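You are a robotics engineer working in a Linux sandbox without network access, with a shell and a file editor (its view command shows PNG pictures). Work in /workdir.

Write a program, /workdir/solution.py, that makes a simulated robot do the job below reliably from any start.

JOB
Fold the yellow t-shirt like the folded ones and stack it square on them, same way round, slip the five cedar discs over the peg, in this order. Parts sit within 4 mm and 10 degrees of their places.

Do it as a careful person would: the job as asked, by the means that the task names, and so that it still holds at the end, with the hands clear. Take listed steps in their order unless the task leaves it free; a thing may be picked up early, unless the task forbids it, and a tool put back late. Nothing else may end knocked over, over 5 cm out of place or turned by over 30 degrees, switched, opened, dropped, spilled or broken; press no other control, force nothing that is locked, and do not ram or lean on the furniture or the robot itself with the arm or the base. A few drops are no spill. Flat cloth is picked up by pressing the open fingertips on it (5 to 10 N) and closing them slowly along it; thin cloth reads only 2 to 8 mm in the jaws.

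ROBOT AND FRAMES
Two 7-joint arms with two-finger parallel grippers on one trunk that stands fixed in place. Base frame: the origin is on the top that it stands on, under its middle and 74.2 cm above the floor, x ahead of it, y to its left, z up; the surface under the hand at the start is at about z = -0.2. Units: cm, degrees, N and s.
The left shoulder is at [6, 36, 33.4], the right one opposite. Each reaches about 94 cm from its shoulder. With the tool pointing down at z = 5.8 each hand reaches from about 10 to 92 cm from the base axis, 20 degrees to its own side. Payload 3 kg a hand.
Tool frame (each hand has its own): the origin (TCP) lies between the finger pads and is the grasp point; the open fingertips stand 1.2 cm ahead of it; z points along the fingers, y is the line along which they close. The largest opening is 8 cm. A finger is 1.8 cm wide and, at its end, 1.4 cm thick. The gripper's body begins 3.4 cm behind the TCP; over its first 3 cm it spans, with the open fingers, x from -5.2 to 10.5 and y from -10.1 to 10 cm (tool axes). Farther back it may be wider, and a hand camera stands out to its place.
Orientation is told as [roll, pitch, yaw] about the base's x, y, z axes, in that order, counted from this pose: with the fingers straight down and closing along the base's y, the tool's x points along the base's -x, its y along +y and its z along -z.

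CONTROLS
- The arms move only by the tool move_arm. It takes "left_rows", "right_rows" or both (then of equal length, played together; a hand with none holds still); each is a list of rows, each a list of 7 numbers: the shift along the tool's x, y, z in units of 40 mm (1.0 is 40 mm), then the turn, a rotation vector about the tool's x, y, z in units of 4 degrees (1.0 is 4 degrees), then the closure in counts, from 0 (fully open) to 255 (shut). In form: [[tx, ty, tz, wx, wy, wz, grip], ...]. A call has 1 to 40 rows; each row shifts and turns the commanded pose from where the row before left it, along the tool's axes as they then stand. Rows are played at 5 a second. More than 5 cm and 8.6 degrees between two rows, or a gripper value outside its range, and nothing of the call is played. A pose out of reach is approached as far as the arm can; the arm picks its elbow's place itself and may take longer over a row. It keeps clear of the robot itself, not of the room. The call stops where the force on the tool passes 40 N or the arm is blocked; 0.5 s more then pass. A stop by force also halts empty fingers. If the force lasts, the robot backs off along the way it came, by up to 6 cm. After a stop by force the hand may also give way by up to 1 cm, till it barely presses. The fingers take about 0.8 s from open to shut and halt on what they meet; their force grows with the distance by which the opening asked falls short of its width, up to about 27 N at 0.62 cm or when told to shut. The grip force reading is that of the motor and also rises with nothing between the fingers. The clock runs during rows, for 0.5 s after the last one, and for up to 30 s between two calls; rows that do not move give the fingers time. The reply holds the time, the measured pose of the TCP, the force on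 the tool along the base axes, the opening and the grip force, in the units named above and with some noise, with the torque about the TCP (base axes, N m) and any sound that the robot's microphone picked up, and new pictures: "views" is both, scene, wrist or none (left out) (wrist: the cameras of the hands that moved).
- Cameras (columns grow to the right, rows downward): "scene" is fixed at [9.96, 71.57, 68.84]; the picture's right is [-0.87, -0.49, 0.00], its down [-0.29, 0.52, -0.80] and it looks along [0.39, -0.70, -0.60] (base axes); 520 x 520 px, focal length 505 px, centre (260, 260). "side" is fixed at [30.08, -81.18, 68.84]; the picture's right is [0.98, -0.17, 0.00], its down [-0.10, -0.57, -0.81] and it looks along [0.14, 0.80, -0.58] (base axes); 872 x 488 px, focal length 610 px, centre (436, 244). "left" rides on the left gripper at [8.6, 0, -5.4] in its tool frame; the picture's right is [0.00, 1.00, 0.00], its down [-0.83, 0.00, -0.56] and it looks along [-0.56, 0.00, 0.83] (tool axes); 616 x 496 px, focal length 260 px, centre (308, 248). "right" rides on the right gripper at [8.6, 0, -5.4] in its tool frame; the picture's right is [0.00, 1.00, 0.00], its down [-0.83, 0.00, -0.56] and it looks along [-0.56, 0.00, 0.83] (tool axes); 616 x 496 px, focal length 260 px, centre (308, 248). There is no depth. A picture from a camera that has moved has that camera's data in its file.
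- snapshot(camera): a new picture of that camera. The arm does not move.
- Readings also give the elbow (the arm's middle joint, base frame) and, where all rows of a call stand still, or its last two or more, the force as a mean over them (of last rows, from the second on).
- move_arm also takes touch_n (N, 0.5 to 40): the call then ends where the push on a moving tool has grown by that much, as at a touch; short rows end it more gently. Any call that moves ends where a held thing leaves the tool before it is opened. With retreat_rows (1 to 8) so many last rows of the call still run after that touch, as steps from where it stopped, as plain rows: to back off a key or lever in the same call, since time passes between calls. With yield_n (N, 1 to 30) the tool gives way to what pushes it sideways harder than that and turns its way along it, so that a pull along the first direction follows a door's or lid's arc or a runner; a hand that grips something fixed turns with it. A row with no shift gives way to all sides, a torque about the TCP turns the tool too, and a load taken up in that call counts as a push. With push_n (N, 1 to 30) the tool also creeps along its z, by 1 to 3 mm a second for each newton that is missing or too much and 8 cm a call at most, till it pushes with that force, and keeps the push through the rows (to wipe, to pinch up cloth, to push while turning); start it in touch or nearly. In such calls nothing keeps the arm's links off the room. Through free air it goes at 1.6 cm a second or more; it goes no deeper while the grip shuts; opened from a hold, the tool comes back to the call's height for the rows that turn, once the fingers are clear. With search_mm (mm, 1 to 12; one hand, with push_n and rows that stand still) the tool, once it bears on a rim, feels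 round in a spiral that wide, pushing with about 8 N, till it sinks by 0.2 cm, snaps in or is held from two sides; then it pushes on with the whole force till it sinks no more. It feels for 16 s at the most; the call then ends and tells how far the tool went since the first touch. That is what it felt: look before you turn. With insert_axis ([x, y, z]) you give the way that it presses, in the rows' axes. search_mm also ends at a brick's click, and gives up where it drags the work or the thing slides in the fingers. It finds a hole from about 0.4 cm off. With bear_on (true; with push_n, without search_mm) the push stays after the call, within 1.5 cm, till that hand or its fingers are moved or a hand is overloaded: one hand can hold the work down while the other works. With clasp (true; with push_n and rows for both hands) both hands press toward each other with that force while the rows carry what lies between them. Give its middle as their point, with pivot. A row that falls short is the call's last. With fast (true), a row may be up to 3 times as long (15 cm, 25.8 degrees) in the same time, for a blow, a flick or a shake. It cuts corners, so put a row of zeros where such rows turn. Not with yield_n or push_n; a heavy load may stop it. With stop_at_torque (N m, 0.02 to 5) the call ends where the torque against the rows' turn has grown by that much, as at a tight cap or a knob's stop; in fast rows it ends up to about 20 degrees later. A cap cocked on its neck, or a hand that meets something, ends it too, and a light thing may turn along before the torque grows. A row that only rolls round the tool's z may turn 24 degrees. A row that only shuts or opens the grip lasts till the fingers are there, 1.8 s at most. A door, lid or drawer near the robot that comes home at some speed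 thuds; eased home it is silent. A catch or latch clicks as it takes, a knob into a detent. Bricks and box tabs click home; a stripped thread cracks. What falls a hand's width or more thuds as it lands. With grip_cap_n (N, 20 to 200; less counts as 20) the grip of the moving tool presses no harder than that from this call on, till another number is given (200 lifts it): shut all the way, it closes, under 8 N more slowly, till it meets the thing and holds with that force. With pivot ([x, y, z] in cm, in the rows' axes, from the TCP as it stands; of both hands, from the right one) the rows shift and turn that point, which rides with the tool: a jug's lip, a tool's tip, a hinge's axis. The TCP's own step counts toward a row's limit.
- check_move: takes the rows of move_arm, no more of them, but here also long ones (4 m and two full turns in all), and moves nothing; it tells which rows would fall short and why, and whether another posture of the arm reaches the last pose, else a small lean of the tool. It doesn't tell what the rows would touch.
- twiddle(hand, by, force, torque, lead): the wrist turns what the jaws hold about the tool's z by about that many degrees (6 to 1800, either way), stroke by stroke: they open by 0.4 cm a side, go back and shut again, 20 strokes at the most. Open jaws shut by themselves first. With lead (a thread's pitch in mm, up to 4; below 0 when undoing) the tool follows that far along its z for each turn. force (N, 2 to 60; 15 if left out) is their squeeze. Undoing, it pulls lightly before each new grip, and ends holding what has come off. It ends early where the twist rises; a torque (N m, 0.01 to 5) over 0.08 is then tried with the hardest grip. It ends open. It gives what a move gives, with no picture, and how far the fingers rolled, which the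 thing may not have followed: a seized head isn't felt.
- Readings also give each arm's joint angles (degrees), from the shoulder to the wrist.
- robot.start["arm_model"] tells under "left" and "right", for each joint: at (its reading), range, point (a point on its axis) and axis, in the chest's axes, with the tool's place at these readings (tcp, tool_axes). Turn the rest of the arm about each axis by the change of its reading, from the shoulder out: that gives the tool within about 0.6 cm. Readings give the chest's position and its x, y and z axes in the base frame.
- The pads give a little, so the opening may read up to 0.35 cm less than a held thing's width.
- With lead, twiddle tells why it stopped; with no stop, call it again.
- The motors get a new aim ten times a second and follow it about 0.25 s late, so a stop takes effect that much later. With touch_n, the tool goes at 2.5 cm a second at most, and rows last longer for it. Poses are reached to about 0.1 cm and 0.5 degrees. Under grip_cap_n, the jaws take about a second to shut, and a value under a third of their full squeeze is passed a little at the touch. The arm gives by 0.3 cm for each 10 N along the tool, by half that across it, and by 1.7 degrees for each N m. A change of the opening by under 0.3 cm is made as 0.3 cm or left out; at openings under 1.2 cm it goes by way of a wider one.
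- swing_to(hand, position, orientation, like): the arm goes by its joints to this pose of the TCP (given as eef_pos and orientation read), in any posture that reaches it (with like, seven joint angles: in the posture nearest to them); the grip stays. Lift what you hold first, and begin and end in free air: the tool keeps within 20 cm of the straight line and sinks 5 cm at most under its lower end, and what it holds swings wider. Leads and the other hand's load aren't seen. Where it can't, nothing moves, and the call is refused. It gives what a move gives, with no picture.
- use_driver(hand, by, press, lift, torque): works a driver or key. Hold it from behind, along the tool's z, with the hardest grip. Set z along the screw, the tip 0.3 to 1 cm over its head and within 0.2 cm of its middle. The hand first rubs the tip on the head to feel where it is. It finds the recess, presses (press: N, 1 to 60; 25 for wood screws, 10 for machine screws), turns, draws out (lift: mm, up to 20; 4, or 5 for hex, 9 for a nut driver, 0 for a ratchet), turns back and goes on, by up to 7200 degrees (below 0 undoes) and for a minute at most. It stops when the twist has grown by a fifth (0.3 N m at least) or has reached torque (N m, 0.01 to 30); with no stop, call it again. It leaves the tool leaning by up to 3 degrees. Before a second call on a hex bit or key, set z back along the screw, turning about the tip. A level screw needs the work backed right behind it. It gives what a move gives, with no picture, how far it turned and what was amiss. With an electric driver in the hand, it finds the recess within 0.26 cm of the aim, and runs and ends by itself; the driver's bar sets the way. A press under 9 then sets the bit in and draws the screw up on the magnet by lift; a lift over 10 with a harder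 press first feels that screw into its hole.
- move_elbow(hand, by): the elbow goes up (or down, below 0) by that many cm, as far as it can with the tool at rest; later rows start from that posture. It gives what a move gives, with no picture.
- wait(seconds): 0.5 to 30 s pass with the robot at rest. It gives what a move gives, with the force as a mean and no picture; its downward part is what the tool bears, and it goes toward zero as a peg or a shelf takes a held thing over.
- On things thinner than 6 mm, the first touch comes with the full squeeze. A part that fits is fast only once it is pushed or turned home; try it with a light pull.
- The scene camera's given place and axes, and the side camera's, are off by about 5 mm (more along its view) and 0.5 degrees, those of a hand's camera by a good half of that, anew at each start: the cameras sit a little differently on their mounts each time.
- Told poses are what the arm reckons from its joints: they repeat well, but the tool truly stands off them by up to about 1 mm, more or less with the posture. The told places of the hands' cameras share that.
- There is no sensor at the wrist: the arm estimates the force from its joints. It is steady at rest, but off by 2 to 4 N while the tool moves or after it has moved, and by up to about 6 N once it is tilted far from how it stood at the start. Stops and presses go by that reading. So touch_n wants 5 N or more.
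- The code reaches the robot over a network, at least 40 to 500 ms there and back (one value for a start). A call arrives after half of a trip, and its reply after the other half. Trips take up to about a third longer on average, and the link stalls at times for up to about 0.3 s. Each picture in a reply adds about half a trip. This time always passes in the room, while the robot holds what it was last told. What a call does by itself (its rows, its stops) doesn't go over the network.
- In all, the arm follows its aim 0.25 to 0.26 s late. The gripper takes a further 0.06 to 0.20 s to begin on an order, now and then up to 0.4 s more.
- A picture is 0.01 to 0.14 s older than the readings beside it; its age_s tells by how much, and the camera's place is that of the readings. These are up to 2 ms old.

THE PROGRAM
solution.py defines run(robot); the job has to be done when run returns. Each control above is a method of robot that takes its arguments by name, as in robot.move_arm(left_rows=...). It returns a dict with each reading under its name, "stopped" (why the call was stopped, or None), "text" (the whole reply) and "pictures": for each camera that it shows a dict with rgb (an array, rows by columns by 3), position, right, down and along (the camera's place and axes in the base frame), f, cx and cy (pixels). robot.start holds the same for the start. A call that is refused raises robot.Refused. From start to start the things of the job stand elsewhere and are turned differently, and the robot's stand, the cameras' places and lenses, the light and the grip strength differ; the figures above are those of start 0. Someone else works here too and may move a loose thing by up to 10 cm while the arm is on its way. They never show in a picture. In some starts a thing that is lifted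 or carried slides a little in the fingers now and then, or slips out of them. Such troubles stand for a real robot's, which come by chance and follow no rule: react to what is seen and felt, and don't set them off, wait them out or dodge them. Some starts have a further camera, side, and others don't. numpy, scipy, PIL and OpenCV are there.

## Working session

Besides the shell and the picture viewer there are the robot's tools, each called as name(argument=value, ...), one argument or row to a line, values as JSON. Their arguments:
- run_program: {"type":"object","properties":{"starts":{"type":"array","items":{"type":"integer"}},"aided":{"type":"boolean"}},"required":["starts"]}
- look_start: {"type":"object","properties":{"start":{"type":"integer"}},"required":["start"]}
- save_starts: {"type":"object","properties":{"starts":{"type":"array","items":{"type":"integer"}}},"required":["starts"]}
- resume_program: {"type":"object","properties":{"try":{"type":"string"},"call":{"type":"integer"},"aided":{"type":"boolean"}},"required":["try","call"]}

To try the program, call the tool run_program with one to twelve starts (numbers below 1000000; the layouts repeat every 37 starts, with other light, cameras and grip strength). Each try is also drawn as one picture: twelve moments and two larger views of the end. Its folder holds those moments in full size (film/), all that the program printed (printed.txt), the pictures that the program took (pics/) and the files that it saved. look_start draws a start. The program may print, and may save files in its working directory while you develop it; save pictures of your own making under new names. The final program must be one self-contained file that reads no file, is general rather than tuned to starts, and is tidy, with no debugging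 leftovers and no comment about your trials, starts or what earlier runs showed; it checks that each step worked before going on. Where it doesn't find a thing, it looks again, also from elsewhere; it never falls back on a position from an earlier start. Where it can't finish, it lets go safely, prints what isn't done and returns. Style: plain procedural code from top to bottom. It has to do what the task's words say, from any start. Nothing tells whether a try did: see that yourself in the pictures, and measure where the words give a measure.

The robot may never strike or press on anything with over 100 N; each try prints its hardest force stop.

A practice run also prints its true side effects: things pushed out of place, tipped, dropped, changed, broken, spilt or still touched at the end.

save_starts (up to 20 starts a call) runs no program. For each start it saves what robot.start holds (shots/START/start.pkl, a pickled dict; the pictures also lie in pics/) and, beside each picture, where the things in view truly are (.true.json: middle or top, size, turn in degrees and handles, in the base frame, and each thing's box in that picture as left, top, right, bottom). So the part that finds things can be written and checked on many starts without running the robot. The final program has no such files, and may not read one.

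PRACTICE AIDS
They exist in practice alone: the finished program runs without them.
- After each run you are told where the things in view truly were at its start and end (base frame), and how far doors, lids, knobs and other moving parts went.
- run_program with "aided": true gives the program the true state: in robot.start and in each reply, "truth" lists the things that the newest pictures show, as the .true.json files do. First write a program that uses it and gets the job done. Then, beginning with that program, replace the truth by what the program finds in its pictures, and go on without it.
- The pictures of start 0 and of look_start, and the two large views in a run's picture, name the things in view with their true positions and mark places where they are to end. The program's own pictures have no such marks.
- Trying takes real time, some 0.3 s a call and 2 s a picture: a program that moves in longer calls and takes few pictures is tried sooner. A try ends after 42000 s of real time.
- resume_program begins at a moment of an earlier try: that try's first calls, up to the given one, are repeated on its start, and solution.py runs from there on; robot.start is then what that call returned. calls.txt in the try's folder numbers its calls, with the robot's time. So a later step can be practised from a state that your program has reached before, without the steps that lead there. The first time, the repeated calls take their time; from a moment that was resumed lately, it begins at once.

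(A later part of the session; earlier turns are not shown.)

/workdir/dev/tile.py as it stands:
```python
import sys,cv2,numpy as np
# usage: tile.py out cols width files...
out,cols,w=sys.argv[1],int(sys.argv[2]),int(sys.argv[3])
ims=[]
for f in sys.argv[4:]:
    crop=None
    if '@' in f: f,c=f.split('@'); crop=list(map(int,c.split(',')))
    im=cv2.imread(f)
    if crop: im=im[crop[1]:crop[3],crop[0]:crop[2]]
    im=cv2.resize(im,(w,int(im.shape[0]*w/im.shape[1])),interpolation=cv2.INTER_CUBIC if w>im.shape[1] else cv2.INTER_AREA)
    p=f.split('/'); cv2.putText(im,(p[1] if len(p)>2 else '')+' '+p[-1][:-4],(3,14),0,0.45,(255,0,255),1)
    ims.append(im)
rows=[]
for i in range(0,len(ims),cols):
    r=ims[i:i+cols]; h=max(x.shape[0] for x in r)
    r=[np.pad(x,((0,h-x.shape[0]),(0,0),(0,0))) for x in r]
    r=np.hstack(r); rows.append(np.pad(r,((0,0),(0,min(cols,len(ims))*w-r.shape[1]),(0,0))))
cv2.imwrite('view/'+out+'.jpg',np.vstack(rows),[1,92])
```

```bash
cd /workdir; cut -c1-200 runs/031_start407/log.txt; ls runs/031_start407/pics/*.png
```

```text
[311.5  219] VARIANT {}
[311.5  220] look o01 area 848 whole (0.55, 3.0)
[311.5  220] strip [20.0, 45.0] [[5.6, 18.5], [-5.6, 18.5]]
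[311.5  221]  MOVE fold cost 6 (175>97) run 21 arms0.9@4 [-15, 20, 12, 16, 5, 0, -3, 3, 70, 20, 14, 14, 2, -4, 4, 2]
[335.4  322]    closed [0.87, 0.87]
[336.9  335]    pinch True [('left', 0.87, 4.0, 1.8, 6.6), ('right', 0.87, 8.6, 1.8, 7.2)]
[336.9  348]    hem apart 9.0 sleeves apart 6.5 z [0.4, -0.4, 0.6, -0.4] gaps [(0.87, 4.0), (0.87, 8.6)]
[336.9  348]      rel [[-4.4, -17.3, -1.0], [4.5, -17.8, -1.8], [-2.3, 9.6, -0.8], [3.9, 11.3, -1.8], [0.1, 19.1, -1.8]]
[340.4  384]    hem apart 12.2 sleeves apart 2.4 z [8.4, 7.8, 12.0, 12.3] gaps [(0.56, 32.1), (0.84, 7.6)]
[340.4  384]      rel [[-6.7, -1.7, -19.4], [5.5, -1.1, -20.0], [2.5, 0.6, -15.8], [0.1, 0.2, -15.5], [-0.4, 1.8, -20.8]]
[345.5  467]    hem apart 14.8 sleeves apart 3.8 z [14.6, 14.4, 18.3, 18.6] gaps [(0.55, 31.9), (0.84, 7.5)]
[345.5  467]      rel [[-7.7, -2.0, -19.6], [7.2, -1.2, -19.8], [3.5, 0.2, -15.9], [-0.2, 0.0, -15.6], [0.6, 1.9, -20.8]]
[370.1  645] look o02 area 514 whole (0.32, 9.4)
[370.1  645] FINAL fault 4.9 at [1.5, 0.0] -1.5 size [24.7, 24.6] fill 0.85 {'top_z': 8.9} [[-5.5, -7.9], [-5.4, 8.0], [-5.4, 4.3], [-4.8, -1.1], [-9.6, 0.1]]
runs/031_start407/pics/150_right.png
runs/031_start407/pics/158_left.png
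runs/031_start407/pics/159_right.png
runs/031_start407/pics/161_left.png
runs/031_start407/pics/162_right.png
runs/031_start407/pics/163_scene.png
runs/031_start407/pics/165_left.png
runs/031_start407/pics/166_right.png
runs/031_start407/pics/167_scene.png
runs/031_start407/pics/176_left.png
```

```bash
cd /workdir && ls && wc -l src/* && ls runs | tail -20 && cat dev/r8.py && cat dev/res.py
```

```text
dev
pics
runs
shots
solution.py
src
src_v1
start0
view
  399 src/1_base.py
  275 src/2_vision.py
   97 src/3_model.py
  307 src/4_plan.py
  188 src/5_shirt.py
  219 src/6_discs.py
   14 src/7_run.py
 1499 total
024_start436
024_start439
025_start407
025_start409
025_start413
025_start416
025_start420
025_start421
025_start424
025_start428
025_start431
025_start435
025_start436
025_start439
026_start407
027_start439
028_start439
029_start407
030_start407
031_start407


def pick(variants):
    for i in range(len(variants)):
        try:
            os.mkdir("/workdir/dev/lock/%d" % i)
            return variants[i]
        except FileExistsError:
            pass


def run(robot):
    V = pick(eval(open("/workdir/dev/variants.txt").read()))
    load_world(robot, "025_start407")
    log("VARIANT", V)
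    shirt = find_shirt(picture("right"))
    c = CELLS[shirt["mask"]].mean(0)
    strip, size = box_of(shirt["outline"], heading(shirt["dot"] - c) - 90)
    ends = cross_ends()
    ends[:, 0] = np.array([1, -1]) * V.get("half", abs(ends[0, 0]))
    ends[:, 1] += V.get("up", 0)
    log("strip", r1(size), r1(ends))
    if abs(size[0] - 19.5) > 2:
        return
    for k, v in V.get("lean", {}).items():
        for o in (0, 8):
            STYLE[:3, k + o] = (v, v - 1, v + 1)
    move = with_style(pile_move(out_of(strip, ends - (0, SHIRT[:, 1].max() - size[1] / 2))))
    move["lay"][3] += V.get("wider", 0)
    stops = stops_of(move)
    if not take_hold(move, WIDE_PINCH):
        return
    def show(*cams):
        snap(*cams)
        t = DEV["truth"]["yellow t-shirt"]
        P = np.array(t["own_corners"] + [t["neck"]]); mid = (pose("left") + pose("right")) / 2
        log("     rel", r1(np.c_[into(frame_at(mid[:2], heading(pose("left") - pose("right"))), P[:, :2]), P[:, 2] - mid[2]]))
    show("left", "right")
    carry(*stops[3:5])
    show("left", "right", "scene")
    carry(*stops[5:-8])
    show("left", "right", "scene")
    lay_down(stops[-8:], 14)
    fault_on_pile()


# ---- resume harness
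def load_world(robot, run_dir):
    world.update(pickle.load(open("/workdir/runs/%s/world.pkl" % run_dir, "rb")))
    world.update(robot=robot, reply=robot.start, gap=dict.fromkeys(HANDS, 8))


def snap(*cams):
    for c in cams:
        try:
            picture(c)
        except Exception as e:
            log("no", c)
    t = DEV["truth"].get("yellow t-shirt")
    if t:
        c = np.array(t["own_corners"])
        log("   hem apart %.1f sleeves apart %.1f" % (length(c[0] - c[1]), length(c[2] - c[3])), "z", r1(c[:, 2]), "gaps", [(reading(h, "finger_gap"), reading(h, "finger_force")) for h in HANDS])


def final_look():
    pile = world["pile"]["frame"]
    look_from({"left": eye_pose("left", out_of(pile, (0, 0)), 36, heading(pile[1]), 6), "right": rest_pose("right")})
    s = find_shirt(picture("left"), 6)
    f, size = box_of(s["outline"], heading(pile[1]))
    t = DEV["truth"].get("yellow t-shirt")
    log("FINAL", r1(into(pile, f[0])), r1(wrap(heading(f[1]) - heading(pile[1]))), r1(size), "fill %.2f" % (area(s["mask"]) / size.prod()), t and {k: t[k] for k in ("size", "top_z") if k in t}, t and r1(into(pile, np.array(t["own_corners"] + [t["neck"]])[:, :2])))
```

```bash
cd /workdir && ls runs/031_start407/pics | tail -30; python3 dev/tile.py hang 4 480 runs/031_start407/pics/{158_left,161_left,165_left,163_scene,159_right,162_right,166_right,167_scene}.png; ls view | tail -3
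```

```text
150_right.json
150_right.png
158_left.json
158_left.png
159_right.json
159_right.png
161_left.json
161_left.png
162_right.json
162_right.png
163_scene.json
163_scene.png
165_left.json
165_left.png
166_right.json
166_right.png
167_scene.json
167_scene.png
176_left.json
176_left.png
out.jpg
st.jpg
z.jpg
```

View /workdir/view/out.jpg

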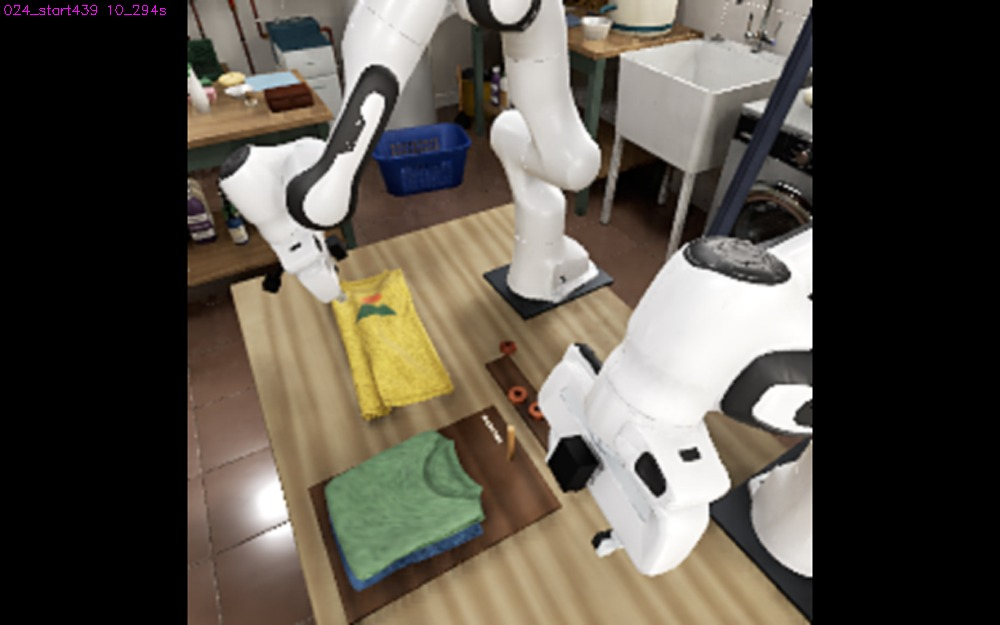

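```bash
cd /workdir && cat src/1_base.py
```

```text
"""Fold the yellow t-shirt, stack it on the folded ones, then slip the five cedar discs over the peg.

Units are cm, degrees and N, in the base frame. A hand's pose is [x, y, z, yaw, lean_x, lean_y]:
the lean tells which way, and by how many degrees, the wrist stands off from straight above the fingers.
"""
import itertools

import cv2
import numpy as np
from scipy import ndimage, optimize
from scipy.spatial.transform import Rotation

# The robot.
HANDS = ("left", "right")
SHOULDER = {"left": np.array([6.0, 36.0, 33.4]), "right": np.array([6.0, -36.0, 33.4])}
MID_YAW = {"left": -45.0, "right": 45.0}
DOWN = np.diag([-1.0, 1.0, -1.0])
CAMERA = np.array([8.6, 0.0, -5.4])
TIP = 1.2
HULL = np.array([(10.3, 2.3, -4.4), (10.3, -2.3, -4.4), (6, 0, -3.4), (3, 10, -3.4), (3, -10, -3.4), (-3, 10, -3.4),
                 (-3, -10, -3.4), (0, 5, -3.4), (0, -5, -3.4), (-5.2, 0, -3.4)])
# Its fixed parts as upright cylinders: x, y, radius, foot, top.
POSTS = [(-1, 0, 2.5, 0, 120), (0, 0, 4.5, 0, 12), (5, 36, 10, 0, 60), (5, -36, 10, 0, 60),
         (6, 36, 13, 27, 40), (6, -36, 13, 27, 40)]
POLE_LEAN = 0.08
# An arm's joints: link length, offset and twist (Denavit-Hartenberg), angle at the reading 0, and the readings' range.
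JOINTS = np.array([(0, 0, 0, 0, -164, 164), (0, 0, -90, 0, -99, 99), (0, 31.6, 90, 0, -164, 164), (8.25, 0, 90, 0, 40, 174),
                   (-8.25, 38.4, -90, 0, -164, 164), (0, 0, 90, 180, -33, 179), (8.8, 20.7, 90, 180, -209, 119)])
SENSE = {"left": np.array([-1, 1, -1, -1, -1, -1, -1]), "right": np.array([1, 1, 1, -1, 1, -1, 1])}
# An arm's shape as balls: link, x, y, z, radius. The first eight are its foot and upper arm.
BALLS = np.array([(0, 0, 0, -28, 9), (0, 0, 0, -20, 7), (0, 0, 0, -12, 6.5), (0, 0, -7, 0, 6), (1, 0, 0, 7, 6), (1, 0, 0, 0, 6),
                  (1, 0, -10, 2, 6), (1, 0, -17, 0, 5.7), (2, 0, 0, -8, 6), (2, 8.25, 5.5, 0, 5.5), (3, 0, 0, 5.5, 5.5),
                  (3, -8.25, 8, 0, 5.8), (4, 0, 0, -23, 5.6), (4, 0, 5, -17, 4.2), (4, 0, 8.5, -10, 3.2), (4, 0, 8, 0, 5),
                  (4, 0, 0, 0, 5), (5, 8.8, 3.5, 0, 4.6), (5, 8.8, -2, 0, 4.6), (6, 0, 0, -12.7, 4.6), (6, 0, 6.8, -7, 3.6),
                  (6, 0, -6.8, -7, 3.6), (6, 0, 0, -7, 3.6), (6, 7.6, 0, -6.5, 3.2), (6, 0, 0, -1, 2.8)])

# The flat shirt: u runs across from its middle line, v from the hem to the collar.
HALF_SHIRT = np.array([[0, 0], [15.9, 0], [15.9, 25], [18.5, 22.5], [24.7, 29], [13.3, 37], [6.2, 40.3],
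                       [5.3, 41.6], [3.5, 39.9], [0, 39.5]])
SHIRT = np.vstack([HALF_SHIRT, HALF_SHIRT[::-1] * [-1, 1]])
DOT = np.array([0.0, 30.0])
HEM, SLEEVE, SEAM = HALF_SHIRT[[1, 4, 5]]
# The two-handed holds that open a shirt out, from the last one back to the first.
STEPS = ("crease", "edge", "diagonal", "sleeves")
PINCH_Z, LAY_Z, CLEAR_Z = 1.8, 2.8, 17.0
# The wider a pinch, the more layers it takes: a corner, both the front and the back, or those and the flaps under them.
CORNER_PINCH, CREASE_PINCH, WIDE_PINCH = 3.3, 4.5, 7.0
LEAST_GAP = {CORNER_PINCH: 0.08, CREASE_PINCH: 0.27, WIDE_PINCH: 0.54}
# The knit is taut between two hands once it is drawn out by this much.
STRETCH = 1.7
PILE_TOP = 4.8
# A style tells for each hand: how far the elbow is swung; the wrist's outward lean at the pinch, at the top of the lay and
# at its end; its forward lean at the top and at the end; its twist at the pinch, and how that changes on the way up.
# The rows are: usual, least, most, and the scale of the cost.
STYLE = np.tile([(0, 15, 15, 15, 0, 0, 0, 0), (-90, -22, -40, -22, -40, -32, -85, -60),
                 (90, 20, 45, 20, 40, 12, 85, 60), (50, 20, 30, 20, 30, 10, 40, 30)], 2)
MOVE_COST, TOO_COSTLY = 40, 400

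# The cedar discs.
DISCS, DISC_RADIUS, DISC_HEIGHT = 5, 1.8, 1.6
BOARD_TOP, PEG_TOP = 0.8, 9.6

# Maps of the table are indexed [x, y], with PX cells a centimetre.
PX = 5
MAP_CORNER = np.array([-15.0, -110.0])
CELLS = MAP_CORNER + np.indices((115 * PX, 185 * PX)).transpose(1, 2, 0) / PX

# The robot, its last readings, and what has been found out about the table.
world = {}


# ---------------------------------------------------------------- geometry

def unit(angle):
    return np.stack([np.cos(np.radians(angle)), np.sin(np.radians(angle))], -1)


def heading(v):
    return np.degrees(np.arctan2(v[..., 1], v[..., 0]))


def length(v):
    return np.linalg.norm(v, axis=-1)


def wrap(angle):
    return (angle + 180) % 360 - 180


def frame_at(origin, angle):
    """A plane frame is three rows: its origin and its two axes."""
    return np.array([origin, unit(angle), unit(angle + 90)])


def out_of(frame, points):
    points = np.asarray(points, float)
    return (frame[..., :1, :] if points.ndim > 1 else frame[..., 0, :]) + points @ frame[..., 1:, :]


def into(frame, points):
    return (points - frame[0]) @ frame[1:].T


def resample(polygon, step):
    closed = np.vstack([polygon, polygon[:1]])
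    walked = np.r_[0, np.cumsum(length(np.diff(closed, axis=0)))]
    return np.stack([np.interp(np.arange(0, walked[-1], step), walked, c) for c in closed.T], 1)


def sample(grid, points):
    cells = (np.asarray(points, float)[..., :2] - MAP_CORNER) * PX
    return ndimage.map_coordinates(grid, cells.reshape(-1, 2).T, order=1, mode="nearest").reshape(cells.shape[:-1])


def depth_in(mask):
    """The distance to a region's rim: above zero inside it, below zero outside."""
    inside, outside = (cv2.distanceTransform(m.astype(np.uint8), cv2.DIST_L2, 0) for m in (mask, ~mask))
    return np.clip(np.where(mask, inside - 0.5, 0.5 - outside) / PX, -200, 200)


def region(polygon):
    corners = np.round((polygon - MAP_CORNER)[:, ::-1] * PX * 16).astype(np.int32)
    return cv2.fillPoly(np.zeros(CELLS.shape[:2], np.uint8), [corners], 1, shift=4) > 0


# ---------------------------------------------------------------- the arms

def place(hand, xy, z, yaw, lean=(0, 0)):
    """A pose, or many, with the yaw counted within the wrist's range."""
    xy, lean = np.asarray(xy, float), np.asarray(lean, float)
    mid = heading(xy[..., :2] - SHOULDER[hand][:2]) + MID_YAW[hand]
    return np.stack(np.broadcast_arrays(xy[..., 0], xy[..., 1], z, mid + wrap(yaw - mid), lean[..., 0], lean[..., 1]), -1)


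def raised(q, by):
    return q + np.array([0, 0, by, 0, 0, 0])


def backed(q, by):
    """A pose drawn back along its fingers."""
    return q - np.r_[by * tool_axes(q)[:, 2], 0, 0, 0]


def tool_axes(q):
    rows = q.reshape(-1, 6)
    lean = Rotation.from_rotvec(rows[:, [5, 4, 3]] * [-1, 1, 0], degrees=True).as_matrix()
    yaw = Rotation.from_rotvec(rows[:, [5, 4, 3]] * [0, 0, 1], degrees=True).as_matrix()
    return (lean @ yaw @ DOWN).reshape(q.shape[:-1] + (3, 3))


def reading(hand, name):
    return world["reply"][hand + "_" + name]


def measured_axes(hand):
    return Rotation.from_euler("xyz", reading(hand, "orientation"), degrees=True).as_matrix() @ DOWN


def pose(hand):
    axes, position = measured_axes(hand), reading(hand, "eef_pos")
    lean = unit(heading(-axes[:, 2])) * np.degrees(np.arccos(np.clip(-axes[2, 2], -1, 1)))
    upright = Rotation.from_rotvec([lean[1], -lean[0], 0], degrees=True).as_matrix() @ axes
    return place(hand, position, position[2], heading(-upright[:, 0]), lean)


def is_at(hand, q):
    off = pose(hand) - q
    return length(off[:3]) < 1.2 and length(wrap(off[3:])) < 6


def clear_of_work(hand):
    """A hand's pose, lifted over all that is on the table."""
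    return raised(pose(hand), max(0, world["table_z"] + CLEAR_Z - pose(hand)[2]))


def clearance(q, points, gap):
    """How far points keep from the fingers, the palm and the camera of a hand at these poses."""
    local = (points - q[..., None, :3]) @ tool_axes(q)
    local[..., 1] = abs(local[..., 1])
    boxes = np.array([[(-0.9, gap / 2, -3.4), (0.9, gap / 2 + 1.7, TIP)], [(-4, 0, -25), (4, 10.1, -3.4)],
                      [(-5.2, 0, -25), (11, 2.5, -3.4)]])
    return np.min([length(local - np.clip(local, low, high)).min(-1) for low, high in boxes], axis=0)


def hand_room(hand, q):
    """By how many cm poses keep within the wrist's turn and the hand clear of the things on the table."""
    hull = q[..., None, :3] + HULL @ np.swapaxes(tool_axes(q), -1, -2)
    room = [(175 - abs(wrap(q[..., 3] - heading(q[..., :3] - SHOULDER[hand]) - MID_YAW[hand]))) / 4,
            2 + 3 * (hull[..., 2].min(-1) - world["table_z"] - 0.6)]
    for depth, top in world["obstacles"].values():
        room.append(2 * np.maximum(-sample(depth, hull), hull[..., 2] - world["table_z"] - top).min(-1))
    if "peg" in world:
        room.append(2 * clearance(q, world["peg"] - np.outer([0, 2.5, 5, 7.5], (0, 0, 1)), 6) - 3)
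    return np.min(room, axis=0)


def leeway(hand, q):
    """By how many cm poses keep within the arm's reach and clear of the robot and the things on the table."""
    axes = tool_axes(q)
    along = axes[..., 2]
    stem = q[..., :3] - 20.7 * along
    outward = (stem - SHOULDER[hand]) * [1, 1, 0]
    offset = outward - along * np.sum(outward * along, -1, keepdims=True)
    wrist = stem - 8.8 * offset / length(offset)[..., None]
    span = length(wrist - SHOULDER[hand])
    twist = abs(wrap(q[..., 3] - heading(outward) - MID_YAW[hand]))
    room = [70.5 - span, span - 22.5, length(outward) - 21, (158 - twist) / 4, hand_room(hand, q)]
    hull = q[..., None, :3] + HULL @ np.swapaxes(axes, -1, -2)
    for x, y, radius, foot, top in POSTS:
        parts = [(hull, 1.0), (stem[..., None, :], 5.0)] + [(wrist[..., None, :], 8.0)] * int(y != SHOULDER[hand][1])
        for points, thick in parts:
            over = abs(points[..., 2] - (foot + top) / 2) - (top - foot) / 2
            room.append(np.maximum(np.hypot(points[..., 0] - x, points[..., 1] - y) - radius, over).min(-1) - thick)
    return np.min(room, axis=0)


def links(hand, joints):
    """The origin and the three axes of each of an arm's links. The last is the tool."""
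    turns = unit(joints * SENSE[hand] + JOINTS[:, 3])[..., None]
    origin, (x, y, z) = SHOULDER[hand], np.eye(3)
    frames = np.empty(joints.shape + (4, 3))
    for i, ((reach, offset), (cos, sin)) in enumerate(zip(JOINTS[:, :2], unit(JOINTS[:, 2]))):
        y, z = cos * y + sin * z, cos * z - sin * y
        origin = origin + reach * x + offset * z
        x, y = turns[..., i, 0, :] * x + turns[..., i, 1, :] * y, turns[..., i, 0, :] * y - turns[..., i, 1, :] * x
        for row, vector in enumerate((origin, x, y, z)):
            frames[..., i, row, :] = vector
    return frames


def postures(hand, joints, path):
    """An arm's joints along a path of poses. Like the robot, it turns them as little as it can at each step."""
    goals, found = tool_axes(path), []
    for i in range(path.shape[-2]):
        for _ in range(3 if i else 10):
            frames = links(hand, joints)
            points, axes = frames[..., 0, :], frames[..., 3, :] * SENSE[hand][:, None]
            rates = np.concatenate([np.cross(axes, points[..., 6:, :] - points) / 40, axes], -1)
            miss = np.concatenate([(path[..., i, :3] - points[..., 6, :]) / 40,
                                   np.cross(frames[..., 6, 1:, :], goals[..., i, :, :], axisb=-2).sum(-2) / 2], -1)
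            step = np.degrees(rates @ np.linalg.solve(np.swapaxes(rates, -1, -2) @ rates + 0.002 * np.eye(6), miss[..., None]))[..., 0]
            joints = joints + step * 40 / np.maximum(40, length(step))[..., None]
        found.append(joints)
    return np.stack(found, -2)


def upright(hand, q, swung=0.0):
    """Joints from which an arm comes to a pose with its elbow upright, or swung aside."""
    sense, azimuth = SENSE[hand][0], heading(q[..., :3] - 20 * tool_axes(q)[..., 2] - SHOULDER[hand])
    return np.stack(np.broadcast_arrays(sense * azimuth - swung, 15, swung, 110, 0, 55, sense * (azimuth - q[..., 3])), -1)


def posture_at(hand, q, swung):
    return postures(hand, upright(hand, q, swung), q[None])[0]


def balls_of(hand, joints):
    middles = out_of(links(hand, joints)[..., BALLS[:, 0].astype(int), :, :], BALLS[:, None, 1:4])[..., 0, :]
    return np.concatenate([middles, 0 * middles[..., :1] + BALLS[:, 4:]], -1)


def gap_between(a, b):
    """The least gap between two sets of balls (x, y, z, radius)."""
    squares = length(a[..., :3])[..., None] ** 2 + length(b[..., None, :, :3]) ** 2 - 2 * a[..., :3] @ np.swapaxes(b[..., :3], -1, -2)
    return (np.sqrt(abs(squares)) - a[..., 3:] - b[..., None, :, 3]).min((-1, -2))


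def cramped(room):
    """A fault that grows as a room falls below 3 cm, and steeply near 0."""
    return sum(slope * np.maximum(0, start - room) for start, slope in ((3, 0.5), (1.3, 2.5), (0.2, 6)))


def rehearse(paths, starts):
    """Go through the hands' paths in thought. Gives faults for joint limits, reach and collisions."""
    rooms, arms = [], []
    for hand, path in paths.items():
        joints = postures(hand, starts[hand], path)
        arms.append(balls_of(hand, joints))
        x, y, z, radius = np.moveaxis(arms[-1], -1, 0)
        rooms += [np.minimum((joints - JOINTS[:, 4]) / 5, (JOINTS[:, 5] - joints) / (5, 4, 5, 2, 5, 5, 5)).min(-1),
                  3.2 - 2 * length(arms[-1][..., -1, :3] + tool_axes(path)[..., 2] - path[..., :3]),
                  (np.hypot(x + POLE_LEAN * z, y) - radius - np.interp(z, (6, 14), (5, 3))).min(-1),
                  gap_between(arms[-1][..., :8, :], arms[-1][..., 13:, :]) - 1,
                  hand_room(hand, path) + 0.5]
    if len(arms) == 2:
        rooms.append(gap_between(*arms) - 1.5)
    return cramped(np.concatenate(np.broadcast_arrays(*rooms), -1))


# ---------------------------------------------------------------- moving

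def counts(gap):
    return float(np.clip(255 * (1 - gap / 8), 0, 255))


def play(rows, **options):
    world["reply"] = world["robot"].move_arm(**{hand + "_rows": r for hand, r in rows.items()}, **options)
    return not world["reply"]["stopped"]


def rows_through(hand, path):
    position, axes, rows = np.array(reading(hand, "eef_pos")), measured_axes(hand), []
    for q, turned in zip(path, tool_axes(path)):
        step = np.r_[axes.T @ (q[:3] - position), Rotation.from_matrix(axes.T @ turned).as_rotvec(degrees=True)]
        rows.append([*map(float, step / 4), counts(world["gap"][hand])])
        position, axes = q[:3], turned
    return rows


def follow(paths, **options):
    """Play a row for each pose of the hands' paths. True if the hands arrived."""
    for first in range(0, max(map(len, paths.values())), 40):
        parts = {hand: path[first:first + 40] for hand, path in paths.items()}
        rows = {hand: rows_through(hand, part) for hand, part in parts.items()}
        stride = max(max(length(row[:3]) / 1.22, length(row[3:6]) / 2.1) for r in rows.values() for row in r)
        if stride > 3 or not play(rows, **options, **({"fast": True} if stride > 1 else {})):
            return False
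        if not all(is_at(hand, part[-1]) for hand, part in parts.items()):
            return False
    return True


def go(*stops, speed=22.0, turn=38.0, gap=None, **options):
    """Move through stops, each a dict of a pose for every moving hand. True if the hands arrived.

    Where an arm falls short on the way, it cuts that corner."""
    ways = {hand: np.array([pose(hand)] + [stop[hand] for stop in stops]) for hand in stops[0]}
    if gap is not None:
        world["gap"].update(dict.fromkeys(ways, gap))
    steps = np.diff(list(ways.values()), axis=1)
    seconds = np.maximum(length(steps[..., :3]) / speed, length(steps[..., 3:]) / turn).max(0)
    due = np.r_[0, np.cumsum(5 * seconds + 1e-6)]
    ticks = np.linspace(0, due[-1], int(np.ceil(due[-1])) + 1)[1:]
    paths = {hand: np.stack([np.interp(ticks, due, c) for c in way.T], 1) for hand, way in ways.items()}
    for _ in range(3):
        if follow(paths, **options):
            return True
        off = sum(length((path - pose(hand)) / (1, 1, 1, 2, 2, 2)) for hand, path in paths.items())
        if world["reply"]["stopped"] or np.argmin(off) + 2 >= len(off):
            break
        paths = {hand: path[np.argmin(off) + 2:] for hand, path in paths.items()}
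    return False


def swing_straight(hand, q, joints):
    robot = world["robot"]
    try:
        world["reply"] = robot.swing_to(
            hand=hand, position=q[:3].tolist(), like=joints.tolist(),
            orientation=Rotation.from_matrix(tool_axes(q) @ DOWN).as_euler("xyz", degrees=True).tolist())
    except robot.Refused:
        return False
    return is_at(hand, q)


def swing(hand, q, swung=0.0):
    """Lift a hand and bring it to a pose by the arm's joints, with the elbow upright or swung aside. True if it arrived.

    Where the direct way is barred, it swings to where it has more room and goes straight on from there."""
    if not is_at(hand, clear_of_work(hand)):
        go({hand: clear_of_work(hand)})
    roomy = np.array([44, 0.7 * SHOULDER[hand][1], 30])
    way = np.linspace(q, np.r_[roomy, q[3:]], 9)
    joints = postures(hand, upright(hand, q, swung), way)
    if swing_straight(hand, q, joints[0]):
        return True
    go({hand: np.r_[0.75 * pose(hand)[:3] + 0.25 * roomy, pose(hand)[3:]]})
    return any(swing_straight(hand, way[i], joints[i]) for i in (0, 2, 4, 8)) and go({hand: q}, speed=15)


def bring(stop, swung=(0, 0)):
    """Lift the hands off the work and swing them to these poses, in the order that keeps the arms farthest apart."""
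    if not all(is_at(hand, clear_of_work(hand)) for hand in stop):
        go({hand: clear_of_work(hand) for hand in stop})
    swung, order = dict(zip(HANDS, swung)), list(stop)
    joints = {hand: posture_at(hand, q, swung[hand]) for hand, q in stop.items()}
    if len(stop) == 2:
        left, right = (balls_of(hand, np.linspace(reading(hand, "joint angles"), joints[hand], 16)) for hand in HANDS)
        left_first, right_first = (min(gap_between(left[1:], right[i]).min(), gap_between(right[1:], left[-1 - i]).min()) for i in (0, -1))
        order = HANDS if left_first > right_first else HANDS[::-1]
    barred = [hand for hand in order if not (is_at(hand, stop[hand]) or swing_straight(hand, stop[hand], joints[hand]))]
    return all([swing(hand, stop[hand], swung[hand]) for hand in barred])


def touch_down(hand, q):
    """Lower a hand slowly toward a pose until it touches. True if it touched."""
    go({hand: q}, speed=1.0, touch_n=6)
    return bool(world["reply"]["stopped"])


def grip(hands, gaps, **options):
    world["gap"].update(dict.fromkeys(hands, gaps[-1]))
    return play(dict.fromkeys(hands, [[0, 0, 0, 0, 0, 0, counts(gap)] for gap in gaps]), **options)


def let_go(hands, gap):
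    """Open the fingers and draw them back."""
    grip(hands, [gap])
    return go({hand: backed(pose(hand), 7) for hand in hands})
```

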